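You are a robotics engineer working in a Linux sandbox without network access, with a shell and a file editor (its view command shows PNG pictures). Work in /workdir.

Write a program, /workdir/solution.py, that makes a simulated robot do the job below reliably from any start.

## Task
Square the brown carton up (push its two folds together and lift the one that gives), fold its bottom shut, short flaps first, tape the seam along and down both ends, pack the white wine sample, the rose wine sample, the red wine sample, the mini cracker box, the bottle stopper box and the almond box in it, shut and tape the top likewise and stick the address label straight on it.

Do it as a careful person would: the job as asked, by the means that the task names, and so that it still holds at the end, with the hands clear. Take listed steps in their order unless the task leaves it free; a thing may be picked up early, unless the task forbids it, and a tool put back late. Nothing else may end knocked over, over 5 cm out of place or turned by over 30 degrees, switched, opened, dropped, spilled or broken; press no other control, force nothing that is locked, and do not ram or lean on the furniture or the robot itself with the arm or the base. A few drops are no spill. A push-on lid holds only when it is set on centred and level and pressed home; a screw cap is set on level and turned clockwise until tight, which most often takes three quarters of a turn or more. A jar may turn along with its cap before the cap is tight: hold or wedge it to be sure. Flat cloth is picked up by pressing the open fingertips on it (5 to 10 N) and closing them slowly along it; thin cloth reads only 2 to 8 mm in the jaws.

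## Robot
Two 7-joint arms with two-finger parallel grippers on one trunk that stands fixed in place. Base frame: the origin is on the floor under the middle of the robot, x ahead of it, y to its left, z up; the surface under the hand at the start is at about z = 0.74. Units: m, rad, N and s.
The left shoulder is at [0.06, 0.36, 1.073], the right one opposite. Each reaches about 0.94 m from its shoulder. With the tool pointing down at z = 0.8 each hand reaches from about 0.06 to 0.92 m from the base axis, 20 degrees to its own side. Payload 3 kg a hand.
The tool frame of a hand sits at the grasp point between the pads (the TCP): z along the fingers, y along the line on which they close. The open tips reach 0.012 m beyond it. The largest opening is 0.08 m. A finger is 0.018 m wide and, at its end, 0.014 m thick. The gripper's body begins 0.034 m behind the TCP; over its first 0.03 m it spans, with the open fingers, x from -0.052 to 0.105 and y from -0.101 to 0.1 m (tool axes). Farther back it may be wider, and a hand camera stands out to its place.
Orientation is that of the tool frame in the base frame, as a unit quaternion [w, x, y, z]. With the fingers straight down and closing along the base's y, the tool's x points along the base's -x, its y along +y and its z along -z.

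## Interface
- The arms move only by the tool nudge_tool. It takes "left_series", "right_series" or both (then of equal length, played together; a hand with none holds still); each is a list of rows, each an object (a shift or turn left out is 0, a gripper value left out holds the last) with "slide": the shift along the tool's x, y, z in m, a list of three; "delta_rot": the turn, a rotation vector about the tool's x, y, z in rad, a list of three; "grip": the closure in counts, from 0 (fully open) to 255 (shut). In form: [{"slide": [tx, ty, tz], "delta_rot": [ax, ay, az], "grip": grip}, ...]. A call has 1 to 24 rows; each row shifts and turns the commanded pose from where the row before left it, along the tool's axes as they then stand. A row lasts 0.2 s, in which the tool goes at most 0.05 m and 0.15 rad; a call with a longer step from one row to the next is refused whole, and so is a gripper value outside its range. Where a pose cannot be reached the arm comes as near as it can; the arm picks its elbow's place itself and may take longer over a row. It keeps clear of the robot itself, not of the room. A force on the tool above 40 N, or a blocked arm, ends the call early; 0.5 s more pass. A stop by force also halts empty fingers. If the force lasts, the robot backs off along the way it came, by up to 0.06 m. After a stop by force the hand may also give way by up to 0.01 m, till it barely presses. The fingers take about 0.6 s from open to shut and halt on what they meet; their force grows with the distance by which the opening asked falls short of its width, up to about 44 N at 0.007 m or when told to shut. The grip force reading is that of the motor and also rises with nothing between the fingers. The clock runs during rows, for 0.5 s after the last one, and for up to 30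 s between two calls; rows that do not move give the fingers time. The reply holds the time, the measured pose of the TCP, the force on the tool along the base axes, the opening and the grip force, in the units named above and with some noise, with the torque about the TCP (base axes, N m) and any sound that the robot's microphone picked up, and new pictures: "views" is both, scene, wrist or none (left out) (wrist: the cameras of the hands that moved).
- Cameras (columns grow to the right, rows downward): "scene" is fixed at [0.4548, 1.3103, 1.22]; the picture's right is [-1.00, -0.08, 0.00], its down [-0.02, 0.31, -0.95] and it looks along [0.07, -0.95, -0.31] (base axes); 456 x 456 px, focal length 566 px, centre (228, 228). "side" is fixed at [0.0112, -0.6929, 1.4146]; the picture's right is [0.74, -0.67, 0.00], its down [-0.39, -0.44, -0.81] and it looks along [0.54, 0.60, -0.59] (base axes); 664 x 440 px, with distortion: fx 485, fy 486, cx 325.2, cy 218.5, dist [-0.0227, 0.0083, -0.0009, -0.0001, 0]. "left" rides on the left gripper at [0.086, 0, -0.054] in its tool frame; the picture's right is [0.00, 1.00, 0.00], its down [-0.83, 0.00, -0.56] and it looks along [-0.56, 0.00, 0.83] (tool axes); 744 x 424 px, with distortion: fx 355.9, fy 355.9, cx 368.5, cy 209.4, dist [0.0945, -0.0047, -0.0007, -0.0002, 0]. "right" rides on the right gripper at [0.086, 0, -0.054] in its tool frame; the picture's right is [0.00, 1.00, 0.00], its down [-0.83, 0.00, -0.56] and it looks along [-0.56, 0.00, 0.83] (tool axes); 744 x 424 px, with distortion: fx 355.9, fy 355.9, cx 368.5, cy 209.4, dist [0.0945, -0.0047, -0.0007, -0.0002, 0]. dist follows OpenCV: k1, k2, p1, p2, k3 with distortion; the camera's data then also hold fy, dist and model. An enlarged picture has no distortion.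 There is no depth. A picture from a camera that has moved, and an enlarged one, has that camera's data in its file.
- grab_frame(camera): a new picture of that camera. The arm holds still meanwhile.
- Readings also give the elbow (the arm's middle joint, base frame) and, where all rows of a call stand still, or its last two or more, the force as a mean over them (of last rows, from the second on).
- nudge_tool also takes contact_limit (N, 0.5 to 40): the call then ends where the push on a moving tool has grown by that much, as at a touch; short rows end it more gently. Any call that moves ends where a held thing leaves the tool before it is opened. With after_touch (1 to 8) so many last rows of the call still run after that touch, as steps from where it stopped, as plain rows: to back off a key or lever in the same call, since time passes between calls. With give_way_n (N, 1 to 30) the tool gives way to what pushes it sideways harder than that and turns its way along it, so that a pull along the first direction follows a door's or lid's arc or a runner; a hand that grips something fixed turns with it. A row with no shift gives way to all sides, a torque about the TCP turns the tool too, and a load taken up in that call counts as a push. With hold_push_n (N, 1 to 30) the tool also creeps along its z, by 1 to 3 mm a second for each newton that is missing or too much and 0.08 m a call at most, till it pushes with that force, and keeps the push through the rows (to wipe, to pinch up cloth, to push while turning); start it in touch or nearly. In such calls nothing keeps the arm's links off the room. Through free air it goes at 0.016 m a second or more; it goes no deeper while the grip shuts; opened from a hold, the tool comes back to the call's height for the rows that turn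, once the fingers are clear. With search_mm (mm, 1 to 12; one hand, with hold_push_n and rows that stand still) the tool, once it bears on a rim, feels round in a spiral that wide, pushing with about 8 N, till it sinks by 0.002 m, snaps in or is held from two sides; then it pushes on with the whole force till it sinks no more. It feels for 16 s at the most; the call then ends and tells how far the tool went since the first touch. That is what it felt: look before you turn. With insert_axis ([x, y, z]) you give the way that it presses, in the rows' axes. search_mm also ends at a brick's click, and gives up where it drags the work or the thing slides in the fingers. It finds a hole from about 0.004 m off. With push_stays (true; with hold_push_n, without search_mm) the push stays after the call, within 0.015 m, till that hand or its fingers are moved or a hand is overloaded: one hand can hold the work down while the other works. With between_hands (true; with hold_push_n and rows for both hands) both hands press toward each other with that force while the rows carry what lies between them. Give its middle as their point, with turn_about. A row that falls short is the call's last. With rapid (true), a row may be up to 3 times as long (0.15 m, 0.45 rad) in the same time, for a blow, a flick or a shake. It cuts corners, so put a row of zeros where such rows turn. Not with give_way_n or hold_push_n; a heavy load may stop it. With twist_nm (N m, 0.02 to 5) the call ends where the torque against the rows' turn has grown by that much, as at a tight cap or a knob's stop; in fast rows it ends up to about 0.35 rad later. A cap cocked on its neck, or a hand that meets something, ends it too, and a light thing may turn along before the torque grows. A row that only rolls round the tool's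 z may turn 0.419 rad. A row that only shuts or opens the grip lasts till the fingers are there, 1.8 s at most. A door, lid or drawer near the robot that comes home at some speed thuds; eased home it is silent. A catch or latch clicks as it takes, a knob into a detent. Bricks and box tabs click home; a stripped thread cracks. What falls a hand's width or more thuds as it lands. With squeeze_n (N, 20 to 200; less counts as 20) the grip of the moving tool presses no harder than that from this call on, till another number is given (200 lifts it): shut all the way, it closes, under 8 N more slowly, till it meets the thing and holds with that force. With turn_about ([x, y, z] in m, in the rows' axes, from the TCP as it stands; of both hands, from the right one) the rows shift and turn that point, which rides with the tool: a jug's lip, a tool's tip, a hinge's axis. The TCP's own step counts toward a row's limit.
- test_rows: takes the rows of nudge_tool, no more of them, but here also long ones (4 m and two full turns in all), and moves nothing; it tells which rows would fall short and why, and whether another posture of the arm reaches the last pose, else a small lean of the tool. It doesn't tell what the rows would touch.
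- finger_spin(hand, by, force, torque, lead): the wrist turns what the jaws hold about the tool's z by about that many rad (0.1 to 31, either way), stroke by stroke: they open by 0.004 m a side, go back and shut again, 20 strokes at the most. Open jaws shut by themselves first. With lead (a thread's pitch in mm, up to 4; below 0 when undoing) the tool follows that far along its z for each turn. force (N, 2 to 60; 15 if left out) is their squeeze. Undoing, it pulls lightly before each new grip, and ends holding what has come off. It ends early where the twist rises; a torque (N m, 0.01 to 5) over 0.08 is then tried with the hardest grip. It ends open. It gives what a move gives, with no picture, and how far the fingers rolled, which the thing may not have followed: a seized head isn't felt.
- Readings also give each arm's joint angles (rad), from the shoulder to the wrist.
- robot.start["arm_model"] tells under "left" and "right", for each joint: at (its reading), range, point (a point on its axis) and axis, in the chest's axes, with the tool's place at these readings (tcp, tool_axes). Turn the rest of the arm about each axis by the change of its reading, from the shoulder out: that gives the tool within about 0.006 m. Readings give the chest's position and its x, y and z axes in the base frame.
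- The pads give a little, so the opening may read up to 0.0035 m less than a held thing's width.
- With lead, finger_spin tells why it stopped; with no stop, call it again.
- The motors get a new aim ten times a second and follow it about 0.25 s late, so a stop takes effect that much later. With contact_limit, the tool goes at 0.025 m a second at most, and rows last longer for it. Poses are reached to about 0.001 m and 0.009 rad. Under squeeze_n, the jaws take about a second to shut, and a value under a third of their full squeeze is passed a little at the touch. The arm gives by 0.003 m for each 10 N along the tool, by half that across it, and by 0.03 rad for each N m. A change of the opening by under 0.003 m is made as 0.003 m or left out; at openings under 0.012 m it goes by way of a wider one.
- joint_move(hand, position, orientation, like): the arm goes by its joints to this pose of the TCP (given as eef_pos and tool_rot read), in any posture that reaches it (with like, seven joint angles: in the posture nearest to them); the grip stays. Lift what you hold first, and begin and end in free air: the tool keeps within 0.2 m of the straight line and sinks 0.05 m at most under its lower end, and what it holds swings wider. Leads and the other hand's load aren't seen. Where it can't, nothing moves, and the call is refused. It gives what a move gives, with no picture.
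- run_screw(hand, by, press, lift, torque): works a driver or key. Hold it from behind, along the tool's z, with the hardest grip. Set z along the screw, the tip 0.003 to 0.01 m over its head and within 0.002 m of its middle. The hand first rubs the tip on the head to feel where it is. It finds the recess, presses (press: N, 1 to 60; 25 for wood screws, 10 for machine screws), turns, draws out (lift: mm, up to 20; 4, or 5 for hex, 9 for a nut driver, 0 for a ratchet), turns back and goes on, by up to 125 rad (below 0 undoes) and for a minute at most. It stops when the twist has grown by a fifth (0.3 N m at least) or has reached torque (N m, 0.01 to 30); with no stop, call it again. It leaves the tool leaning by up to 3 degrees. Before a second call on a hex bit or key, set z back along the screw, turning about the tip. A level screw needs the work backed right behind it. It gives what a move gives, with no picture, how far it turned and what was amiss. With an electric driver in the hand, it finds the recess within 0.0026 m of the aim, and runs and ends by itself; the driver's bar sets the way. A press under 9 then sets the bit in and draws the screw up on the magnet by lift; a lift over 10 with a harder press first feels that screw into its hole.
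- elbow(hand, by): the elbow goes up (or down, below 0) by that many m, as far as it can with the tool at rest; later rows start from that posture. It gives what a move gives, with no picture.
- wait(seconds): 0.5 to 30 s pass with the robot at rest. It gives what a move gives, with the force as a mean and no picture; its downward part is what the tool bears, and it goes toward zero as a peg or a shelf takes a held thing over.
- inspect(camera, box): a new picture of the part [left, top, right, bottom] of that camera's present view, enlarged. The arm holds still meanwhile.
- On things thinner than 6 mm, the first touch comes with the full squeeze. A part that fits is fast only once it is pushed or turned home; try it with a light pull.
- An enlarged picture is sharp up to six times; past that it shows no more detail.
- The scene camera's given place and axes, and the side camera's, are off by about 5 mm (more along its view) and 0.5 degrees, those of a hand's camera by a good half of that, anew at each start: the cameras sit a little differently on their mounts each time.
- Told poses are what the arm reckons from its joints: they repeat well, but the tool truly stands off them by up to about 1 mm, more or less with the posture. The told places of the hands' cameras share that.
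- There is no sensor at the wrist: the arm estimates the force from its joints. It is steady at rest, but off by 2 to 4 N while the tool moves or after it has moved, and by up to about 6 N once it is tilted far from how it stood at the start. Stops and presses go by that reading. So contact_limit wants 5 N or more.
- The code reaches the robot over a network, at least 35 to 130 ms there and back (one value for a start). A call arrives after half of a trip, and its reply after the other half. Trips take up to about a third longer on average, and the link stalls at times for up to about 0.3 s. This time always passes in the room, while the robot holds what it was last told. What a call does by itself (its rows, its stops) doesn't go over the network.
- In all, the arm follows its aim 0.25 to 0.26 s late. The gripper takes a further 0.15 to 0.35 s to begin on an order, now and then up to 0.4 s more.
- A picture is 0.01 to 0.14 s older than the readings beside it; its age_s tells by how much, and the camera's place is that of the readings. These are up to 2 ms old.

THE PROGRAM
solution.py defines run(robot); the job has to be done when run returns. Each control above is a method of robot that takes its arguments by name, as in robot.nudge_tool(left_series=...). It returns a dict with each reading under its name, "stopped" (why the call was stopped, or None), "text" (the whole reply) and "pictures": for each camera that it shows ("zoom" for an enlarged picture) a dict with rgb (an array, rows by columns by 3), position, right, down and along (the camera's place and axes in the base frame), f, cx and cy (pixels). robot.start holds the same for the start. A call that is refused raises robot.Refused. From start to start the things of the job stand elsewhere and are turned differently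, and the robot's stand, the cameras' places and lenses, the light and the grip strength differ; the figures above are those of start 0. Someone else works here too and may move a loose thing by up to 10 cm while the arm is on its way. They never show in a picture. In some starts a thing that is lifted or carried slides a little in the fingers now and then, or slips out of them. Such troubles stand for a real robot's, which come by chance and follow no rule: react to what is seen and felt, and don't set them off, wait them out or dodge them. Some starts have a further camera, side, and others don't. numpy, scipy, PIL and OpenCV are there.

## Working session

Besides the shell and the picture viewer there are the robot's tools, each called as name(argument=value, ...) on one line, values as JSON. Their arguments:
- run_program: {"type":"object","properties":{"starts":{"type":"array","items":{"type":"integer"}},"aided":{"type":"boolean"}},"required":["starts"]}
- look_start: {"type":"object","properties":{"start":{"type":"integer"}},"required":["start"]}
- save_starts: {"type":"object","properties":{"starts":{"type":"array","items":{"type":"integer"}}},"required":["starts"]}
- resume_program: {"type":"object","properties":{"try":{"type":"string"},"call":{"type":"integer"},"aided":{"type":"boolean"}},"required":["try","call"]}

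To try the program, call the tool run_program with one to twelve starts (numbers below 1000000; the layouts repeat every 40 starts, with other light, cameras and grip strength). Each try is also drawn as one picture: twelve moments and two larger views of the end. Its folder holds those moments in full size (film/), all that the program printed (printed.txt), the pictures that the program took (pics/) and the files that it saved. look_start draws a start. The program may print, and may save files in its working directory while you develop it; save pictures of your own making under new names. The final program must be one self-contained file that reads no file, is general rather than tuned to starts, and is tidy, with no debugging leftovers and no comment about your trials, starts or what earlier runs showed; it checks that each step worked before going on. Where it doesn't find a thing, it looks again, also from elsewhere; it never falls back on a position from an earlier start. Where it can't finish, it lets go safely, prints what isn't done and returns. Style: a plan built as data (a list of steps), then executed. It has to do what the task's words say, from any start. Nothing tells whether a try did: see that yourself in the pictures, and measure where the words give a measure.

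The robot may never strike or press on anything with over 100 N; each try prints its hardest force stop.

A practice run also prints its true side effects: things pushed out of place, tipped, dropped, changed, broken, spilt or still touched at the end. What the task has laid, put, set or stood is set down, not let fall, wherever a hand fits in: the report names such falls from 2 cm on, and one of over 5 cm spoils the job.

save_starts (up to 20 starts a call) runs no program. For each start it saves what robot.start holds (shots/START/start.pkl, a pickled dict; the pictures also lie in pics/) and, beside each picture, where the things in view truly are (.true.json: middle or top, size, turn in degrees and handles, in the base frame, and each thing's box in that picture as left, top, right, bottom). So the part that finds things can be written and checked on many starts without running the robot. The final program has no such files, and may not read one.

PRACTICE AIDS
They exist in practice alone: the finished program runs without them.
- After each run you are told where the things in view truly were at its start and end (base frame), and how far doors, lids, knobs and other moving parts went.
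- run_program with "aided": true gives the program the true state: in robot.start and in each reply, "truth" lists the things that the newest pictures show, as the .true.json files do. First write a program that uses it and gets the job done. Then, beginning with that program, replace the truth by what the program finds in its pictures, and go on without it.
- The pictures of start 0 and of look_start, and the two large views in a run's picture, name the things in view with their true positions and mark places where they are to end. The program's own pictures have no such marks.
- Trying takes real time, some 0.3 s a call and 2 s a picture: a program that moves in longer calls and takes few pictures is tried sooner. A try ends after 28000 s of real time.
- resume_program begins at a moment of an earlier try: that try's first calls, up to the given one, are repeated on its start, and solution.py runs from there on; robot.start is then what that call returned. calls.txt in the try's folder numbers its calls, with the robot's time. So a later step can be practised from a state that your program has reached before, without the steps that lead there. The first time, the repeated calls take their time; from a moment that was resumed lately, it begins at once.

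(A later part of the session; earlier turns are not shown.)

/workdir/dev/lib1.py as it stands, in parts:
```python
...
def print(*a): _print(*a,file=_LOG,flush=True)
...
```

run_program(starts=[313,315,317,280,281,282,287,292,298,306,307,309])

```text
start 313: the program ran to its end; ended at 1034 s after 525 calls; force stops 0; side effects: none; picture: runs/122_start313/film.png
truly, at the start (base frame, m): brown carton middle [0.611, 0.226, 0.742], turned -76.0 degrees; white wine sample middle [0.575, 0.401, 0.758], turned 112.0 degrees; brown carton inside top [0.568, 0.216, 0.828], turned -76.0 degrees; rose wine sample middle [0.59, 0.603, 0.758], turned -37.0 degrees; red wine sample middle [0.807, 0.297, 0.758], turned -25.0 degrees; mini cracker box middle [0.714, 0.56, 0.757], turned -111.0 degrees; bottle stopper box middle [0.451, 0.555, 0.756], turned 144.0 degrees; almond box middle [0.781, 0.461, 0.755], turned -139.0 degrees; address label middle [0.775, -0.295, 0.815], turned -76.0 degrees; brown carton back bottom flap middle [0.56, 0.039, 0.752], turned to 0.0 degrees (shut 90.0, open 0.0); brown carton right bottom flap middle [0.572, 0.006, 0.745], turned to -0.0 degrees (shut 90.0, open 0.0); brown carton back wall middle [0.651, 0.061, 0.752], turned to 178.0 degrees (shut 90.0, open 0.0); brown carton front bottom flap middle [0.52, 0.204, 0.742], turned to 0.0 degrees (shut 90.0, open 0.0); brown carton right wall middle [0.66, 0.027, 0.745], turned to 2.0 degrees (shut 90.0, open 0.0); brown carton left bottom flap middle [0.515, 0.239, 0.749], turned to 0.0 degrees (shut 90.0, open 0.0); brown carton left wall middle [0.602, 0.26, 0.749], turned to 2.0 degrees (shut 90.0, open 0.0)
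truly, at the end (base frame, m): brown carton middle [0.625, 0.251, 0.792], turned -11.0 degrees; white wine sample middle [0.7, 0.127, 0.765], turned 80.0 degrees; brown carton inside top [0.609, 0.165, 0.748], turned -11.0 degrees; rose wine sample middle [0.507, 0.165, 0.765], turned -101.0 degrees; red wine sample middle [0.665, 0.136, 0.765], turned -100.0 degrees; mini cracker box middle [0.546, 0.158, 0.764], turned 80.0 degrees; almond box middle [0.606, 0.148, 0.79], turned 79.0 degrees; address label middle [0.614, 0.121, 0.845], turned -100.0 degrees; brown carton left top flap middle [0.532, 0.18, 0.839], turned to 89.9 degrees (shut 90.0, open 0.0); brown carton front top flap middle [0.617, 0.208, 0.843], turned to 90.2 degrees (shut 90.0, open 0.0); brown carton left wall middle [0.489, 0.188, 0.792], turned to 89.8 degrees (shut 90.0, open 0.0)
truly, parts that move: brown carton back bottom flap turns from 90 (shut) to 0 (open) degrees: 0 at the start, -2.8 to 90.2 on the way, 90 at the end; brown carton right bottom flap turns from 90 (shut) to 0 (open) degrees: -0 at the start, -0 to 120.6 on the way, 89.7 at the end; brown carton back wall turns from 90 (shut) to 0 (open) degrees: 178 at the start, 45.8 to 178 on the way, 90.2 at the end; brown carton front bottom flap turns from 90 (shut) to 0 (open) degrees: 0 at the start, -1.5 to 90.3 on the way, 90 at the end; brown carton right wall turns from 90 (shut) to 0 (open) degrees: 2 at the start, 2 to 134.2 on the way, 89.8 at the end; brown carton left bottom flap turns from 90 (shut) to 0 (open) degrees: 0 at the start, 0 to 122.4 on the way, 89.7 at the end; brown carton left wall turns from 90 (shut) to 0 (open) degrees: 2 at the start, 2 to 113 on the way, 89.8 at the end; brown carton left top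 flap turns from 90 (shut) to 0 (open) degrees: 0 at the start, -1.5 to 119.8 on the way, 89.9 at the end
The parcel is packed, taped and labelled.

start 315: the program ran to its end; ended at 1902 s after 977 calls; force stops 1, the hardest at 40 N; side effects: none; picture: runs/122_start315/film.png
truly, at the start (base frame, m): brown carton middle [0.572, -0.045, 0.742], turned -87.0 degrees; white wine sample middle [0.621, 0.193, 0.758], turned 141.0 degrees; brown carton inside top [0.528, -0.048, 0.828], turned -87.0 degrees; rose wine sample middle [0.402, 0.02, 0.758], turned 82.0 degrees; red wine sample middle [0.873, 0.085, 0.758], turned 31.0 degrees; mini cracker box middle [0.592, 0.314, 0.757], turned 75.0 degrees; bottle stopper box middle [0.813, -0.053, 0.756], turned -151.0 degrees; almond box middle [0.746, 0.098, 0.755], turned 10.0 degrees; address label middle [0.482, -0.664, 0.815], turned -127.0 degrees; brown carton right bottom flap middle [0.494, -0.255, 0.745], turned to -0.0 degrees (shut 90.0, open 0.0); brown carton back bottom flap middle [0.489, -0.22, 0.752], turned to 0.0 degrees (shut 90.0, open 0.0); brown carton right wall middle [0.584, -0.25, 0.745], turned to 2.0 degrees (shut 90.0, open 0.0); brown carton back wall middle [0.582, -0.215, 0.752], turned to 178.0 degrees (shut 90.0, open 0.0); red tape gun middle [0.505, -0.472, 0.769], turned -17.0 degrees; brown carton back top flap middle [0.676, -0.209, 0.752], turned to 0.0 degrees (shut 90.0, open 0.0); brown carton front bottom flap middle [0.479, -0.05, 0.742], turned to 0.0 degrees (shut 90.0, open 0.0)
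truly, at the end (base frame, m): brown carton middle [0.556, 0.227, 0.792], turned -6.0 degrees; white wine sample middle [0.646, 0.109, 0.765], turned 85.0 degrees; brown carton inside top [0.548, 0.141, 0.748], turned -6.0 degrees; rose wine sample middle [0.451, 0.13, 0.765], turned 84.0 degrees; red wine sample middle [0.61, 0.115, 0.765], turned -95.0 degrees; mini cracker box middle [0.491, 0.126, 0.764], turned 85.0 degrees; bottle stopper box middle [0.551, 0.119, 0.759], turned 84.0 degrees; almond box middle [0.548, 0.118, 0.79], turned -96.0 degrees; address label middle [0.555, 0.1, 0.845], turned -94.0 degrees; brown carton front top flap middle [0.552, 0.184, 0.843], turned to 90.2 degrees (shut 90.0, open 0.0); label feeder middle [0.503, -0.68, 0.777], turned -127.0 degrees; brown carton left top flap middle [0.471, 0.15, 0.839], turned to 89.9 degrees (shut 90.0, open 0.0)
truly, parts that move: brown carton right bottom flap turns from 90 (shut) to 0 (open) degrees: -0 at the start, -0.1 to 118.6 on the way, 89.7 at the end; brown carton back bottom flap turns from 90 (shut) to 0 (open) degrees: 0 at the start, -2.8 to 90.2 on the way, 90 at the end; brown carton right wall turns from 90 (shut) to 0 (open) degrees: 2 at the start, 2 to 135 on the way, 88.9 at the end; brown carton back wall turns from 90 (shut) to 0 (open) degrees: 178 at the start, 45 to 178 on the way, 91.1 at the end; brown carton back top flap turns from 90 (shut) to 0 (open) degrees: 0 at the start, 0 to 90.3 on the way, 90.2 at the end; brown carton front bottom flap turns from 90 (shut) to 0 (open) degrees: 0 at the start, -1.5 to 90.3 on the way, 90 at the end; brown carton right top flap turns from 90 (shut) to 0 (open) degrees: -0 at the start, -0.1 to 120.1 on the way, 89.9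 at the end; brown carton left top flap turns from 90 (shut) to 0 (open) degrees: 0 at the start, -1.5 to 118.9 on the way, 89.9 at the end
square the carton up: stopped in row 13 (left hand): the force on the tool passed its limit at 40 N (the readings are from after the stop); the commanded pose is now the measured one
tape the bottom: the tape has a gap
tape the top: the right hand fell short by 0.006 m and 0.07 rad
tape the top: the tape has a gap
tape the top: the tape has a gap
tape the top: stopped in row 8 (right hand): the held thing left the tool; the commanded pose is now the measured one
tape the top: stopped in row 6 (right hand): the held thing left the tool; the commanded pose is now the measured one
The parcel is packed, taped and labelled.

start 317: the program ran to its end; ended at 1126 s after 568 calls; force stops 0; side effects: none; picture: runs/122_start317/film.png
truly, at the start (base frame, m): brown carton middle [0.644, 0.174, 0.742], turned -78.0 degrees; white wine sample middle [0.518, 0.307, 0.758], turned 28.0 degrees; brown carton inside top [0.6, 0.164, 0.828], turned -78.0 degrees; rose wine sample middle [0.69, 0.555, 0.758], turned -41.0 degrees; red wine sample middle [0.724, 0.384, 0.758], turned 176.0 degrees; mini cracker box middle [0.456, 0.466, 0.757], turned 34.0 degrees; bottle stopper box middle [0.877, 0.348, 0.756], turned 19.0 degrees; almond box middle [0.849, 0.448, 0.755], turned -56.0 degrees; address label middle [0.794, -0.351, 0.815], turned -78.0 degrees; brown carton back wall middle [0.68, 0.008, 0.752], turned to 178.0 degrees (shut 90.0, open 0.0); brown carton back bottom flap middle [0.588, -0.012, 0.752], turned to 0.0 degrees (shut 90.0, open 0.0); brown carton right wall middle [0.687, -0.027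, 0.745], turned to 2.0 degrees (shut 90.0, open 0.0); brown carton right bottom flap middle [0.6, -0.046, 0.745], turned to -0.0 degrees (shut 90.0, open 0.0); brown carton back top flap middle [0.772, 0.028, 0.752], turned to 0.0 degrees (shut 90.0, open 0.0); brown carton right top flap middle [0.775, -0.007, 0.745], turned to -0.0 degrees (shut 90.0, open 0.0); brown carton left bottom flap middle [0.548, 0.189, 0.749], turned to 0.0 degrees (shut 90.0, open 0.0)
truly, at the end (base frame, m): brown carton middle [0.625, 0.286, 0.792], turned -10.0 degrees; white wine sample middle [0.702, 0.163, 0.765], turned -100.0 degrees; brown carton inside top [0.61, 0.2, 0.748], turned -10.0 degrees; rose wine sample middle [0.51, 0.199, 0.765], turned -100.0 degrees; red wine sample middle [0.666, 0.171, 0.765], turned 80.0 degrees; almond box middle [0.606, 0.182, 0.79], turned -100.0 degrees; address label middle [0.616, 0.158, 0.845], turned -99.0 degrees; brown carton left top flap middle [0.533, 0.214, 0.839], turned to 89.9 degrees (shut 90.0, open 0.0); brown carton front top flap middle [0.618, 0.243, 0.843], turned to 90.1 degrees (shut 90.0, open 0.0); brown carton left wall middle [0.49, 0.221, 0.792], turned to 89.9 degrees (shut 90.0, open 0.0)
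truly, parts that move: brown carton back wall turns from 90 (shut) to 0 (open) degrees: 178 at the start, 45.5 to 178 on the way, 90.1 at the end; brown carton back bottom flap turns from 90 (shut) to 0 (open) degrees: 0 at the start, -2.8 to 90.3 on the way, 90 at the end; brown carton right wall turns from 90 (shut) to 0 (open) degrees: 2 at the start, 2 to 134.5 on the way, 89.9 at the end; brown carton right bottom flap turns from 90 (shut) to 0 (open) degrees: -0 at the start, -0 to 118.7 on the way, 89.7 at the end; brown carton back top flap turns from 90 (shut) to 0 (open) degrees: 0 at the start, -0.2 to 90.2 on the way, 90.1 at the end; brown carton right top flap turns from 90 (shut) to 0 (open) degrees: -0 at the start, -0 to 121.4 on the way, 89.9 at the end; brown carton left bottom flap turns from 90 (shut) to 0 (open) degrees: 0 at the start, 0 to 123.1 on the way, 89.7 at the end; brown carton left wall turns from 90 (shut) to 0 (open) degrees: 2 at the start, 2 to 112.6 on the way, 89.9 at the end
stick the label on: the right hand fell short by 0.134 m and 0.00 rad
The parcel is packed, taped and labelled.

start 280: the program ran to its end; ended at 1128 s after 548 calls; force stops 1, the hardest at 40 N; side effects: none; picture: runs/122_start280/film.png
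truly, at the start (base frame, m): brown carton middle [0.475, 0.146, 0.742], turned -84.0 degrees; white wine sample middle [0.635, 0.31, 0.758], turned -8.0 degrees; brown carton inside top [0.431, 0.142, 0.828], turned -84.0 degrees; rose wine sample middle [0.698, 0.016, 0.758], turned 163.0 degrees; red wine sample middle [0.795, 0.149, 0.758], turned -98.0 degrees; mini cracker box middle [0.629, 0.478, 0.757], turned -26.0 degrees; bottle stopper box middle [0.515, 0.422, 0.756], turned 83.0 degrees; almond box middle [0.8, 0.382, 0.755], turned 174.0 degrees; address label middle [0.428, -0.456, 0.815], turned -63.0 degrees; red tape gun middle [0.553, -0.257, 0.769], turned 6.0 degrees; brown carton right top flap middle [0.585, -0.049, 0.745], turned to -0.0 degrees (shut 90.0, open 0.0); brown carton back top flap middle [0.585, -0.013, 0.752], turned to 0.0 degrees (shut 90.0, open 0.0); brown carton right wall middle [0.495, -0.058, 0.745], turned to 2.0 degrees (shut 90.0, open 0.0); brown carton back wall middle [0.492, -0.023, 0.752], turned to 178.0 degrees (shut 90.0, open 0.0); brown carton left top flap middle [0.561, 0.19, 0.749], turned to 0.0 degrees (shut 90.0, open 0.0); brown carton left wall middle [0.472, 0.181, 0.749], turned to 2.0 degrees (shut 90.0, open 0.0)
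truly, at the end (base frame, m): brown carton middle [0.53, 0.272, 0.792], turned 0.0 degrees; white wine sample middle [0.629, 0.167, 0.765], turned -89.0 degrees; brown carton inside top [0.531, 0.186, 0.748], turned 0.0 degrees; rose wine sample middle [0.434, 0.166, 0.765], turned -90.0 degrees; red wine sample middle [0.593, 0.166, 0.765], turned 91.0 degrees; mini cracker box middle [0.473, 0.166, 0.764], turned -90.0 degrees; bottle stopper box middle [0.534, 0.166, 0.759], turned -89.0 degrees; almond box middle [0.534, 0.166, 0.79], turned -90.0 degrees; address label middle [0.541, 0.144, 0.845], turned -89.0 degrees; label feeder middle [0.452, -0.445, 0.777], turned -63.0 degrees; brown carton front top flap middle [0.53, 0.229, 0.843], turned to 90.2 degrees (shut 90.0, open 0.0); brown carton left top flap middle [0.452, 0.185, 0.839], turned to 89.9 degrees (shut 90.0, open 0.0); brown carton left wall middle [0.409, 0.185, 0.792], turned to 89.7 degrees (shut 90.0, open 0.0); brown carton right top flap middle [0.61, 0.185, 0.839], turned to 89.9 degrees (shut 90.0, open 0.0); brown carton back top flap middle [0.531, 0.142, 0.843], turned to 90.2 degrees (shut 90.0, open 0.0)
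truly, parts that move: brown carton right top flap turns from 90 (shut) to 0 (open) degrees: -0 at the start, -0 to 121.5 on the way, 89.9 at the end; brown carton back top flap turns from 90 (shut) to 0 (open) degrees: 0 at the start, 0 to 90.3 on the way, 90.2 at the end; brown carton right wall turns from 90 (shut) to 0 (open) degrees: 2 at the start, 2 to 133.7 on the way, 89.7 at the end; brown carton back wall turns from 90 (shut) to 0 (open) degrees: 178 at the start, 46.3 to 178 on the way, 90.3 at the end; brown carton left top flap turns from 90 (shut) to 0 (open) degrees: 0 at the start, -1.5 to 119.7 on the way, 89.9 at the end; brown carton left wall turns from 90 (shut) to 0 (open) degrees: 2 at the start, 2 to 111.5 on the way, 89.7 at the end; brown carton right bottom flap turns from 90 (shut) to 0 (open) degrees: -0 at the start, -0 to 119.8 on the way, 89.7 at the end; brown carton back bottom flap turns from 90 (shut) to 0 (open) degrees: 0 at the start, -2.8 to 90.3 on the way, 90 at the end
square the carton up: stopped in row 13 (left hand): the force on the tool passed its limit at 40 N (the readings are from after the stop); the commanded pose is now the measured one
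The parcel is packed, taped and labelled.

start 281: the program ran to its end; ended at 1096 s after 547 calls; force stops 0; side effects: none; picture: runs/122_start281/film.png
truly, at the start (base frame, m): brown carton middle [0.494, -0.044, 0.742], turned -94.0 degrees; white wine sample middle [0.416, 0.172, 0.758], turned 27.0 degrees; brown carton inside top [0.449, -0.041, 0.828], turned -94.0 degrees; rose wine sample middle [0.555, 0.137, 0.758], turned 42.0 degrees; red wine sample middle [0.727, 0.171, 0.758], turned 58.0 degrees; mini cracker box middle [0.575, 0.282, 0.757], turned -118.0 degrees; bottle stopper box middle [0.49, 0.395, 0.756], turned 162.0 degrees; almond box middle [0.68, 0.338, 0.755], turned 25.0 degrees; address label middle [0.578, -0.606, 0.815], turned -87.0 degrees; brown carton back top flap middle [0.577, -0.219, 0.752], turned to 0.0 degrees (shut 90.0, open 0.0); brown carton back wall middle [0.483, -0.213, 0.752], turned to 178.0 degrees (shut 90.0, open 0.0); brown carton right top flap middle [0.571, -0.254, 0.745], turned to -0.0 degrees (shut 90.0, open 0.0); brown carton right wall middle [0.481, -0.249, 0.745], turned to 2.0 degrees (shut 90.0, open 0.0); brown carton front top flap middle [0.588, -0.05, 0.742], turned to 0.0 degrees (shut 90.0, open 0.0); brown carton back bottom flap middle [0.39, -0.208, 0.752], turned to 0.0 degrees (shut 90.0, open 0.0); brown carton left top flap middle [0.586, -0.014, 0.749], turned to 0.0 degrees (shut 90.0, open 0.0)
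truly, at the end (base frame, m): brown carton middle [0.541, 0.27, 0.792], turned 0.0 degrees; white wine sample middle [0.639, 0.162, 0.765], turned -90.0 degrees; brown carton inside top [0.542, 0.183, 0.748], turned 0.0 degrees; rose wine sample middle [0.443, 0.16, 0.765], turned -89.0 degrees; red wine sample middle [0.602, 0.162, 0.765], turned -90.0 degrees; mini cracker box middle [0.482, 0.161, 0.764], turned 90.0 degrees; bottle stopper box middle [0.545, 0.163, 0.759], turned 90.0 degrees; almond box middle [0.541, 0.162, 0.79], turned -90.0 degrees; address label middle [0.554, 0.141, 0.845], turned -88.0 degrees; brown carton front top flap middle [0.541, 0.227, 0.843], turned to 90.2 degrees (shut 90.0, open 0.0); brown carton left top flap middle [0.463, 0.183, 0.839], turned to 89.9 degrees (shut 90.0, open 0.0); label feeder middle [0.604, -0.605, 0.777], turned -87.0 degrees; brown carton left wall middle [0.42, 0.182, 0.792], turned to 89.9 degrees (shut 90.0, open 0.0)
truly, parts that move: brown carton back top flap turns from 90 (shut) to 0 (open) degrees: 0 at the start, 0 to 90.3 on the way, 90.2 at the end; brown carton back wall turns from 90 (shut) to 0 (open) degrees: 178 at the start, 45 to 178 on the way, 90.1 at the end; brown carton right top flap turns from 90 (shut) to 0 (open) degrees: -0 at the start, -0 to 120.5 on the way, 89.9 at the end; brown carton right wall turns from 90 (shut) to 0 (open) degrees: 2 at the start, 2 to 135 on the way, 89.9 at the end; brown carton front top flap turns from 90 (shut) to 0 (open) degrees: 0 at the start, -0.9 to 90.3 on the way, 90.2 at the end; brown carton back bottom flap turns from 90 (shut) to 0 (open) degrees: 0 at the start, -2.7 to 90.3 on the way, 90 at the end; brown carton left top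 flap turns from 90 (shut) to 0 (open) degrees: 0 at the start, -1.4 to 119.2 on the way, 89.9 at the end; brown carton right bottom flap turns from 90 (shut) to 0 (open) degrees: -0 at the start, -0 to 120.2 on the way, 89.7 at the end
The parcel is packed, taped and labelled.

start 282: the program ran to its end; ended at 1062 s after 530 calls; force stops 0; side effects: none; picture: runs/122_start282/film.png
truly, at the start (base frame, m): brown carton middle [0.613, 0.074, 0.742], turned -88.0 degrees; white wine sample middle [0.78, 0.258, 0.758], turned -103.0 degrees; brown carton inside top [0.568, 0.073, 0.828], turned -88.0 degrees; rose wine sample middle [0.692, 0.31, 0.758], turned -144.0 degrees; red wine sample middle [0.553, 0.422, 0.758], turned 131.0 degrees; mini cracker box middle [0.817, 0.355, 0.757], turned 162.0 degrees; bottle stopper box middle [0.897, 0.231, 0.756], turned -149.0 degrees; almond box middle [0.844, 0.14, 0.755], turned -107.0 degrees; address label middle [0.508, -0.448, 0.815], turned -98.0 degrees; brown carton back bottom flap middle [0.524, -0.098, 0.752], turned to 0.0 degrees (shut 90.0, open 0.0); brown carton right bottom flap middle [0.529, -0.133, 0.745], turned to -0.0 degrees (shut 90.0, open 0.0); brown carton back wall middle [0.618, -0.096, 0.752], turned to 178.0 degrees (shut 90.0, open 0.0); red tape gun middle [0.583, -0.296, 0.769], turned -6.0 degrees; brown carton front bottom flap middle [0.519, 0.072, 0.742], turned to 0.0 degrees (shut 90.0, open 0.0); brown carton back top flap middle [0.711, -0.093, 0.752], turned to 0.0 degrees (shut 90.0, open 0.0); brown carton left bottom flap middle [0.522, 0.107, 0.749], turned to 0.0 degrees (shut 90.0, open 0.0)
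truly, at the end (base frame, m): brown carton middle [0.565, 0.255, 0.792], turned -5.0 degrees; white wine sample middle [0.653, 0.142, 0.765], turned 87.0 degrees; brown carton inside top [0.558, 0.168, 0.748], turned -5.0 degrees; rose wine sample middle [0.459, 0.155, 0.765], turned 85.0 degrees; red wine sample middle [0.617, 0.145, 0.765], turned 87.0 degrees; mini cracker box middle [0.498, 0.154, 0.764], turned 85.0 degrees; bottle stopper box middle [0.56, 0.149, 0.759], turned 85.0 degrees; almond box middle [0.557, 0.15, 0.79], turned 85.0 degrees; address label middle [0.562, 0.125, 0.845], turned -93.0 degrees; label feeder middle [0.534, -0.452, 0.777], turned -98.0 degrees; brown carton front top flap middle [0.562, 0.212, 0.843], turned to 90.1 degrees (shut 90.0, open 0.0); brown carton left top flap middle [0.48, 0.175, 0.839], turned to 89.9 degrees (shut 90.0, open 0.0); red tape gun middle [0.583, -0.297, 0.769], turned -6.0 degrees; brown carton left wall middle [0.437, 0.178, 0.792], turned to 89.8 degrees (shut 90.0, open 0.0)
truly, parts that move: brown carton back bottom flap turns from 90 (shut) to 0 (open) degrees: 0 at the start, -2.9 to 90.3 on the way, 90 at the end; brown carton right bottom flap turns from 90 (shut) to 0 (open) degrees: -0 at the start, -0 to 119.1 on the way, 89.7 at the end; brown carton back wall turns from 90 (shut) to 0 (open) degrees: 178 at the start, 45 to 178 on the way, 90.2 at the end; brown carton front bottom flap turns from 90 (shut) to 0 (open) degrees: 0 at the start, -1.4 to 90.3 on the way, 90 at the end; brown carton back top flap turns from 90 (shut) to 0 (open) degrees: 0 at the start, -0.1 to 90.3 on the way, 90.2 at the end; brown carton left bottom flap turns from 90 (shut) to 0 (open) degrees: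 0 at the start, 0 to 120.6 on the way, 89.7 at the end; brown carton right wall turns from 90 (shut) to 0 (open) degrees: 2 at the start, 2 to 135 on the way, 89.8 at the end; brown carton left wall turns from 90 (shut) to 0 (open) degrees: 2 at the start, 2 to 113.1 on the way, 89.8 at the end
The parcel is packed, taped and labelled.

start 287: the program ran to its end; ended at 1192 s after 580 calls; force stops 0; side effects: none; picture: runs/122_start287/film.png
truly, at the start (base frame, m): brown carton middle [0.593, 0.024, 0.742], turned -100.0 degrees; white wine sample middle [0.623, 0.329, 0.758], turned -35.0 degrees; brown carton inside top [0.549, 0.032, 0.828], turned -100.0 degrees; rose wine sample middle [0.821, -0.024, 0.758], turned 86.0 degrees; red wine sample middle [0.719, 0.226, 0.758], turned 1.0 degrees; mini cracker box middle [0.539, 0.413, 0.757], turned 88.0 degrees; bottle stopper box middle [0.423, 0.128, 0.756], turned 70.0 degrees; almond box middle [0.734, 0.352, 0.755], turned 167.0 degrees; address label middle [0.539, -0.576, 0.815], turned -90.0 degrees; brown carton right top flap middle [0.645, -0.193, 0.745], turned to -0.0 degrees (shut 90.0, open 0.0); brown carton back top flap middle [0.655, -0.16, 0.752], turned to 0.0 degrees (shut 90.0, open 0.0); brown carton right wall middle [0.557, -0.178, 0.745], turned to 2.0 degrees (shut 90.0, open 0.0); brown carton back wall middle [0.563, -0.143, 0.752], turned to 178.0 degrees (shut 90.0, open 0.0); red tape gun middle [0.57, -0.406, 0.769], turned -3.0 degrees; brown carton right bottom flap middle [0.468, -0.161, 0.745], turned to -0.0 degrees (shut 90.0, open 0.0); brown carton back bottom flap middle [0.471, -0.126, 0.752], turned to 0.0 degrees (shut 90.0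, open 0.0)
truly, at the end (base frame, m): brown carton middle [0.548, 0.249, 0.792], turned 1.0 degrees; white wine sample middle [0.608, 0.142, 0.765], turned 90.0 degrees; brown carton inside top [0.549, 0.162, 0.748], turned 1.0 degrees; rose wine sample middle [0.519, 0.141, 0.764], turned 91.0 degrees; red wine sample middle [0.644, 0.142, 0.765], turned -90.0 degrees; mini cracker box middle [0.464, 0.141, 0.768], turned -91.0 degrees; bottle stopper box middle [0.566, 0.144, 0.759], turned 93.0 degrees; almond box middle [0.551, 0.144, 0.793], turned -89.0 degrees; address label middle [0.558, 0.122, 0.845], turned -88.0 degrees; label feeder middle [0.565, -0.576, 0.777], turned -90.0 degrees; brown carton front top flap middle [0.548, 0.206, 0.843], turned to 90.2 degrees (shut 90.0, open 0.0); red tape gun middle [0.572, -0.406, 0.769], turned -3.0 degrees; brown carton left top flap middle [0.47, 0.161, 0.839], turned to 89.9 degrees (shut 90.0, open 0.0)
truly, parts that move: brown carton right top flap turns from 90 (shut) to 0 (open) degrees: -0 at the start, -0 to 120.1 on the way, 89.9 at the end; brown carton back top flap turns from 90 (shut) to 0 (open) degrees: 0 at the start, 0 to 90.3 on the way, 90.2 at the end; brown carton right wall turns from 90 (shut) to 0 (open) degrees: 2 at the start, 2 to 134.6 on the way, 89.8 at the end; brown carton back wall turns from 90 (shut) to 0 (open) degrees: 178 at the start, 45.4 to 178 on the way, 90.2 at the end; brown carton right bottom flap turns from 90 (shut) to 0 (open) degrees: -0 at the start, -0 to 118.6 on the way, 89.7 at the end; brown carton back bottom flap turns from 90 (shut) to 0 (open) degrees: 0 at the start, -2.8 to 90.3 on the way, 90 at the end; brown carton left wall turns from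 90 (shut) to 0 (open) degrees: 2 at the start, 2 to 114.5 on the way, 89.8 at the end; brown carton left bottom flap turns from 90 (shut) to 0 (open) degrees: 0 at the start, 0 to 121.1 on the way, 89.7 at the end
make room: stopped in row 7 (left hand): the held thing left the tool; the commanded pose is now the measured one
make room: stopped in row 6 (left hand): the held thing left the tool; the commanded pose is now the measured one
The parcel is packed, taped and labelled.

start 292: the program ran to its end; ended at 1272 s after 649 calls; force stops 0; side effects: none; picture: runs/122_start292/film.png
truly, at the start (base frame, m): brown carton middle [0.576, -0.108, 0.742], turned 36.0 degrees; white wine sample middle [0.45, 0.222, 0.758], turned 32.0 degrees; brown carton inside top [0.602, -0.144, 0.828], turned 36.0 degrees; rose wine sample middle [0.638, 0.168, 0.758], turned 15.0 degrees; red wine sample middle [0.487, 0.447, 0.758], turned -178.0 degrees; mini cracker box middle [0.471, 0.326, 0.757], turned 137.0 degrees; bottle stopper box middle [0.475, 0.137, 0.756], turned -169.0 degrees; almond box middle [0.582, 0.255, 0.755], turned -163.0 degrees; address label middle [0.599, -0.545, 0.815], turned -54.0 degrees; brown carton left wall middle [0.547, -0.129, 0.749], turned to 2.0 degrees (shut 90.0, open 0.0); brown carton left bottom flap middle [0.601, -0.201, 0.749], turned to 0.0 degrees (shut 90.0, open 0.0); brown carton left top flap middle [0.494, -0.056, 0.749], turned to 0.0 degrees (shut 90.0, open 0.0); brown carton back top flap middle [0.658, 0.068, 0.752], turned to 0.0 degrees (shut 90.0, open 0.0); brown carton right top flap middle [0.688, 0.086, 0.745], turned to -0.0 degrees (shut 90.0, open 0.0); brown carton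 front bottom flap middle [0.631, -0.184, 0.742], turned to 0.0 degrees (shut 90.0, open 0.0); brown carton front top flap middle [0.52, -0.032, 0.742], turned to 0.0 degrees (shut 90.0, open 0.0)
truly, at the end (base frame, m): brown carton middle [0.53, 0.252, 0.792], turned 0.0 degrees; white wine sample middle [0.624, 0.145, 0.765], turned -90.0 degrees; brown carton inside top [0.529, 0.165, 0.748], turned 0.0 degrees; rose wine sample middle [0.431, 0.145, 0.765], turned -91.0 degrees; red wine sample middle [0.588, 0.147, 0.765], turned 90.0 degrees; mini cracker box middle [0.47, 0.147, 0.764], turned 89.0 degrees; bottle stopper box middle [0.532, 0.144, 0.759], turned -90.0 degrees; almond box middle [0.53, 0.147, 0.79], turned 90.0 degrees; address label middle [0.54, 0.124, 0.845], turned -89.0 degrees; brown carton front top flap middle [0.529, 0.209, 0.843], turned to 90.2 degrees (shut 90.0, open 0.0); label feeder middle [0.62, -0.53, 0.777], turned -54.0 degrees; brown carton left top flap middle [0.451, 0.165, 0.839], turned to 89.9 degrees (shut 90.0, open 0.0)
truly, parts that move: brown carton left wall turns from 90 (shut) to 0 (open) degrees: 2 at the start, 2 to 113.2 on the way, 89.9 at the end; brown carton left bottom flap turns from 90 (shut) to 0 (open) degrees: 0 at the start, 0 to 120 on the way, 89.7 at the end; brown carton left top flap turns from 90 (shut) to 0 (open) degrees: 0 at the start, -1.5 to 120.2 on the way, 89.9 at the end; brown carton back top flap turns from 90 (shut) to 0 (open) degrees: 0 at the start, 0 to 90.3 on the way, 90.2 at the end; brown carton right top flap turns from 90 (shut) to 0 (open) degrees: -0 at the start, -0 to 120.6 on the way, 89.9 at the end; brown carton front bottom flap turns from 90 (shut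) to 0 (open) degrees: 0 at the start, -1.4 to 90.3 on the way, 90 at the end; brown carton front top flap turns from 90 (shut) to 0 (open) degrees: 0 at the start, -1.5 to 90.3 on the way, 90.2 at the end; brown carton back wall turns from 90 (shut) to 0 (open) degrees: 178 at the start, 45 to 178 on the way, 90.1 at the end
make room: stopped in row 7 (left hand): the held thing left the tool; the commanded pose is now the measured one
The parcel is packed, taped and labelled.

start 298: the program ran to its end; ended at 1131 s after 579 calls; force stops 0; side effects: none; picture: runs/122_start298/film.png
truly, at the start (base frame, m): brown carton middle [0.561, 0.073, 0.742], turned -80.0 degrees; white wine sample middle [0.515, 0.255, 0.758], turned 168.0 degrees; brown carton inside top [0.518, 0.066, 0.828], turned -80.0 degrees; rose wine sample middle [0.797, 0.03, 0.758], turned -12.0 degrees; red wine sample middle [0.754, 0.193, 0.758], turned -116.0 degrees; mini cracker box middle [0.545, 0.393, 0.757], turned 21.0 degrees; bottle stopper box middle [0.789, 0.359, 0.756], turned -11.0 degrees; almond box middle [0.855, 0.271, 0.755], turned -54.0 degrees; address label middle [0.658, -0.566, 0.815], turned -108.0 degrees; brown carton back wall middle [0.591, -0.094, 0.752], turned to 178.0 degrees (shut 90.0, open 0.0); brown carton back top flap middle [0.683, -0.078, 0.752], turned to 0.0 degrees (shut 90.0, open 0.0); brown carton left wall middle [0.555, 0.108, 0.749], turned to 2.0 degrees (shut 90.0, open 0.0); brown carton left top flap middle [0.644, 0.123, 0.749], turned to 0.0 degrees (shut 90.0, open 0.0); brown carton back bottom flap middle [0.498, -0.11, 0.752], turned to 0.0 degrees (shut 90.0, open 0.0); red tape gun middle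 [0.661, -0.376, 0.769], turned -11.0 degrees; brown carton left bottom flap middle [0.467, 0.092, 0.749], turned to 0.0 degrees (shut 90.0, open 0.0)
truly, at the end (base frame, m): brown carton middle [0.58, 0.233, 0.792], turned 0.0 degrees; white wine sample middle [0.676, 0.127, 0.765], turned -90.0 degrees; brown carton inside top [0.58, 0.147, 0.748], turned 0.0 degrees; rose wine sample middle [0.483, 0.125, 0.765], turned -90.0 degrees; red wine sample middle [0.64, 0.128, 0.765], turned -90.0 degrees; mini cracker box middle [0.522, 0.126, 0.764], turned -90.0 degrees; bottle stopper box middle [0.584, 0.125, 0.759], turned 90.0 degrees; almond box middle [0.582, 0.126, 0.79], turned -89.0 degrees; address label middle [0.591, 0.104, 0.845], turned -87.0 degrees; brown carton front top flap middle [0.58, 0.19, 0.843], turned to 90.2 degrees (shut 90.0, open 0.0); brown carton left top flap middle [0.502, 0.146, 0.839], turned to 89.9 degrees (shut 90.0, open 0.0)
truly, parts that move: brown carton back wall turns from 90 (shut) to 0 (open) degrees: 178 at the start, 45.2 to 178 on the way, 90.1 at the end; brown carton back top flap turns from 90 (shut) to 0 (open) degrees: 0 at the start, -0.2 to 90.3 on the way, 90.2 at the end; brown carton left wall turns from 90 (shut) to 0 (open) degrees: 2 at the start, 2 to 113.7 on the way, 89.9 at the end; brown carton left top flap turns from 90 (shut) to 0 (open) degrees: 0 at the start, 0 to 119.5 on the way, 89.9 at the end; brown carton back bottom flap turns from 90 (shut) to 0 (open) degrees: 0 at the start, -2.7 to 90.3 on the way, 90 at the end; brown carton left bottom flap turns from 90 (shut) to 0 (open) degrees: 0 at the start, 0 to 120.3 on the way, 89.7 at the end; brown carton front top flap turns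 from 90 (shut) to 0 (open) degrees: 0 at the start, -1.5 to 90.3 on the way, 90.2 at the end; brown carton right wall turns from 90 (shut) to 0 (open) degrees: 2 at the start, 2 to 134.8 on the way, 89.9 at the end
make room: stopped in row 17 (left hand): the held thing left the tool; the commanded pose is now the measured one
make room: stopped in row 9 (left hand): the held thing left the tool; the commanded pose is now the measured one
The parcel is packed, taped and labelled.

start 306: the program ran to its end; ended at 1211 s after 595 calls; force stops 0; side effects: none; picture: runs/122_start306/film.png
truly, at the start (base frame, m): brown carton middle [0.562, 0.106, 0.742], turned -83.0 degrees; white wine sample middle [0.537, 0.508, 0.758], turned -75.0 degrees; brown carton inside top [0.518, 0.101, 0.828], turned -83.0 degrees; rose wine sample middle [0.773, 0.347, 0.758], turned -88.0 degrees; red wine sample middle [0.821, 0.036, 0.758], turned -115.0 degrees; mini cracker box middle [0.483, 0.377, 0.757], turned -174.0 degrees; bottle stopper box middle [0.599, 0.316, 0.756], turned -96.0 degrees; almond box middle [0.674, 0.493, 0.755], turned -118.0 degrees; address label middle [0.732, -0.449, 0.815], turned -63.0 degrees; brown carton back top flap middle [0.676, -0.051, 0.752], turned to 0.0 degrees (shut 90.0, open 0.0); brown carton back wall middle [0.583, -0.063, 0.752], turned to 178.0 degrees (shut 90.0, open 0.0); brown carton left wall middle [0.558, 0.141, 0.749], turned to 2.0 degrees (shut 90.0, open 0.0); brown carton left bottom flap middle [0.469, 0.13, 0.749], turned to 0.0 degrees (shut 90.0, open 0.0); brown carton right top flap middle [0.676, -0.087, 0.745], turned to -0.0 degrees (shut 90.0, open 0.0); brown carton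 right wall middle [0.587, -0.098, 0.745], turned to 2.0 degrees (shut 90.0, open 0.0); brown carton left top flap middle [0.647, 0.152, 0.749], turned to 0.0 degrees (shut 90.0, open 0.0)
truly, at the end (base frame, m): brown carton middle [0.568, 0.257, 0.792], turned -1.0 degrees; white wine sample middle [0.661, 0.149, 0.765], turned 89.0 degrees; brown carton inside top [0.566, 0.17, 0.748], turned -1.0 degrees; rose wine sample middle [0.466, 0.151, 0.765], turned 89.0 degrees; red wine sample middle [0.625, 0.15, 0.765], turned -91.0 degrees; mini cracker box middle [0.505, 0.152, 0.764], turned 89.0 degrees; bottle stopper box middle [0.566, 0.151, 0.759], turned -91.0 degrees; almond box middle [0.565, 0.152, 0.79], turned 89.0 degrees; address label middle [0.58, 0.125, 0.845], turned -91.0 degrees; brown carton front top flap middle [0.567, 0.213, 0.843], turned to 90.2 degrees (shut 90.0, open 0.0); brown carton left top flap middle [0.488, 0.171, 0.839], turned to 89.9 degrees (shut 90.0, open 0.0)
truly, parts that move: brown carton back top flap turns from 90 (shut) to 0 (open) degrees: 0 at the start, 0 to 90.3 on the way, 90.2 at the end; brown carton back wall turns from 90 (shut) to 0 (open) degrees: 178 at the start, 45 to 178 on the way, 90.1 at the end; brown carton left wall turns from 90 (shut) to 0 (open) degrees: 2 at the start, 2 to 113.2 on the way, 89.9 at the end; brown carton left bottom flap turns from 90 (shut) to 0 (open) degrees: 0 at the start, 0 to 119.7 on the way, 89.7 at the end; brown carton right top flap turns from 90 (shut) to 0 (open) degrees: -0 at the start, -0 to 119.3 on the way, 89.9 at the end; brown carton right wall turns from 90 (shut) to 0 (open) degrees: 2 at the start, 2 to 135 on the way, 89.9 at the end; brown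 carton left top flap turns from 90 (shut) to 0 (open) degrees: 0 at the start, -1.5 to 121 on the way, 89.9 at the end; brown carton front top flap turns from 90 (shut) to 0 (open) degrees: 0 at the start, -1.5 to 90.3 on the way, 90.2 at the end
make room: stopped in row 8 (left hand): the held thing left the tool; the commanded pose is now the measured one
pack the almond box: stopped in row 18 (left hand): the held thing left the tool; the commanded pose is now the measured one
The parcel is packed, taped and labelled.

start 307: the program ran to its end; ended at 1357 s after 669 calls; force stops 0; side effects: none; picture: runs/122_start307/film.png
truly, at the start (base frame, m): brown carton middle [0.604, 0.0, 0.742], turned -104.0 degrees; white wine sample middle [0.601, 0.374, 0.758], turned 34.0 degrees; brown carton inside top [0.56, 0.011, 0.828], turned -104.0 degrees; rose wine sample middle [0.642, 0.18, 0.758], turned -119.0 degrees; red wine sample middle [0.851, -0.031, 0.758], turned -148.0 degrees; mini cracker box middle [0.54, 0.281, 0.757], turned 22.0 degrees; bottle stopper box middle [0.734, 0.285, 0.756], turned 115.0 degrees; almond box middle [0.789, 0.146, 0.755], turned 14.0 degrees; address label middle [0.508, -0.538, 0.815], turned -104.0 degrees; brown carton back top flap middle [0.654, -0.187, 0.752], turned to 0.0 degrees (shut 90.0, open 0.0); brown carton back wall middle [0.563, -0.165, 0.752], turned to 178.0 degrees (shut 90.0, open 0.0); brown carton right top flap middle [0.642, -0.22, 0.745], turned to -0.0 degrees (shut 90.0, open 0.0); brown carton right wall middle [0.555, -0.199, 0.745], turned to 2.0 degrees (shut 90.0, open 0.0); brown carton back bottom flap middle [0.472, -0.143, 0.752], turned to 0.0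 degrees (shut 90.0, open 0.0); brown carton right bottom flap middle [0.467, -0.178, 0.745], turned to -0.0 degrees (shut 90.0, open 0.0); red tape gun middle [0.529, -0.383, 0.769], turned -14.0 degrees
truly, at the end (base frame, m): brown carton middle [0.603, 0.212, 0.792], turned -9.0 degrees; white wine sample middle [0.682, 0.092, 0.765], turned -99.0 degrees; brown carton inside top [0.589, 0.127, 0.748], turned -9.0 degrees; rose wine sample middle [0.49, 0.122, 0.765], turned 81.0 degrees; red wine sample middle [0.647, 0.098, 0.765], turned 81.0 degrees; mini cracker box middle [0.529, 0.116, 0.764], turned -99.0 degrees; bottle stopper box middle [0.59, 0.107, 0.759], turned 81.0 degrees; almond box middle [0.589, 0.11, 0.79], turned -99.0 degrees; address label middle [0.592, 0.084, 0.845], turned -98.0 degrees; label feeder middle [0.533, -0.544, 0.777], turned -104.0 degrees; red tape gun middle [0.53, -0.384, 0.769], turned -14.0 degrees; brown carton left top flap middle [0.512, 0.139, 0.839], turned to 89.7 degrees (shut 90.0, open 0.0)
truly, parts that move: brown carton back top flap turns from 90 (shut) to 0 (open) degrees: 0 at the start, 0 to 90 on the way, 89.9 at the end; brown carton back wall turns from 90 (shut) to 0 (open) degrees: 178 at the start, 45 to 178 on the way, 90.2 at the end; brown carton right top flap turns from 90 (shut) to 0 (open) degrees: -0 at the start, -0 to 120.7 on the way, 89.7 at the end; brown carton right wall turns from 90 (shut) to 0 (open) degrees: 2 at the start, 2 to 135 on the way, 89.8 at the end; brown carton back bottom flap turns from 90 (shut) to 0 (open) degrees: 0 at the start, -2.9 to 90.3 on the way, 90 at the end; brown carton right bottom flap turns from 90 (shut) to 0 (open) degrees: -0 at the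 start, -0 to 121.1 on the way, 89.7 at the end; brown carton left wall turns from 90 (shut) to 0 (open) degrees: 2 at the start, 2 to 114.8 on the way, 89.8 at the end; brown carton left bottom flap turns from 90 (shut) to 0 (open) degrees: 0 at the start, 0 to 120.5 on the way, 89.7 at the end
make room: the red wine sample was not caught
make room: stopped in row 12 (right hand): the held thing left the tool; the commanded pose is now the measured one
The parcel is packed, taped and labelled.

start 309: the program ran to its end; ended at 1136 s after 555 calls; force stops 0; side effects: none; picture: runs/122_start309/film.png
truly, at the start (base frame, m): brown carton middle [0.566, 0.17, 0.742], turned 25.0 degrees; white wine sample middle [0.48, 0.389, 0.758], turned 180.0 degrees; brown carton inside top [0.585, 0.13, 0.828], turned 25.0 degrees; rose wine sample middle [0.375, 0.556, 0.758], turned 11.0 degrees; red wine sample middle [0.635, 0.408, 0.758], turned 7.0 degrees; mini cracker box middle [0.41, 0.471, 0.757], turned 6.0 degrees; bottle stopper box middle [0.601, 0.518, 0.756], turned -30.0 degrees; almond box middle [0.739, 0.479, 0.755], turned 2.0 degrees; address label middle [0.753, -0.302, 0.815], turned -104.0 degrees; brown carton left wall middle [0.535, 0.155, 0.749], turned to 2.0 degrees (shut 90.0, open 0.0); brown carton left bottom flap middle [0.573, 0.074, 0.749], turned to 0.0 degrees (shut 90.0, open 0.0); brown carton left top flap middle [0.496, 0.237, 0.749], turned to 0.0 degrees (shut 90.0, open 0.0); brown carton front bottom flap middle [0.606, 0.085, 0.742], turned to 0.0 degrees (shut 90.0, open 0.0); brown carton front top flap middle [0.527, 0.255, 0.742], turned to 0.0 degrees (shut 90.0, open 0.0); brown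 carton back top flap middle [0.68, 0.327, 0.752], turned to 0.0 degrees (shut 90.0, open 0.0)
truly, at the end (base frame, m): brown carton middle [0.546, 0.287, 0.792], turned 1.0 degrees; white wine sample middle [0.645, 0.182, 0.765], turned 91.0 degrees; brown carton inside top [0.547, 0.2, 0.748], turned 1.0 degrees; red wine sample middle [0.609, 0.183, 0.765], turned -89.0 degrees; bottle stopper box middle [0.55, 0.182, 0.759], turned -89.0 degrees; almond box middle [0.549, 0.183, 0.79], turned -90.0 degrees; address label middle [0.558, 0.158, 0.845], turned -91.0 degrees; brown carton front top flap middle [0.547, 0.244, 0.843], turned to 90.2 degrees (shut 90.0, open 0.0); brown carton left top flap middle [0.469, 0.2, 0.839], turned to 89.9 degrees (shut 90.0, open 0.0); brown carton left wall middle [0.425, 0.199, 0.792], turned to 89.8 degrees (shut 90.0, open 0.0); brown carton back top flap middle [0.548, 0.157, 0.843], turned to 90.2 degrees (shut 90.0, open 0.0); brown carton right top flap middle [0.626, 0.201, 0.839], turned to 89.9 degrees (shut 90.0, open 0.0)
truly, parts that move: brown carton left wall turns from 90 (shut) to 0 (open) degrees: 2 at the start, 2 to 112.9 on the way, 89.8 at the end; brown carton left bottom flap turns from 90 (shut) to 0 (open) degrees: 0 at the start, 0 to 120.1 on the way, 89.7 at the end; brown carton left top flap turns from 90 (shut) to 0 (open) degrees: 0 at the start, -1.5 to 118.6 on the way, 89.9 at the end; brown carton front bottom flap turns from 90 (shut) to 0 (open) degrees: 0 at the start, -1.4 to 90.3 on the way, 90 at the end; brown carton front top flap turns from 90 (shut) to 0 (open) degrees: 0 at the start, -1.5 to 90.3 on the way, 90.2 at the end; brown carton back top flap turns from 90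 (shut) to 0 (open) degrees: 0 at the start, 0 to 90.3 on the way, 90.2 at the end; brown carton back wall turns from 90 (shut) to 0 (open) degrees: 178 at the start, 45 to 178 on the way, 90.2 at the end; brown carton right top flap turns from 90 (shut) to 0 (open) degrees: -0 at the start, -0.1 to 119.7 on the way, 89.9 at the end
make room: stopped in row 9 (right hand): the held thing left the tool; the commanded pose is now the measured one
The parcel is packed, taped and labelled.
```

```bash
cd /workdir; ls runs/122_start315 runs/122_start315/film; ls runs/122_start315/pics | wc -l; ls runs/122_start315/pics | tail -8; python3 -c "
from PIL import Image
print(Image.open('runs/122_start315/film.png').size)"
```

```text
runs/122_start315:
calls.txt
film
film.png
pics
printed.txt
solution.py

runs/122_start315/film:
00_0s.png
01_68s.png
02_121s.png
03_180s.png
04_288s.png
05_449s.png
06_694s.png
07_904s.png
08_1117s.png
09_1311s.png
10_1614s.png
11_1902s.png
412
993_right.json
993_right.png
994_left.json
994_left.png
995_right.json
995_right.png
998_right.json
998_right.png
(1280, 1000)
```

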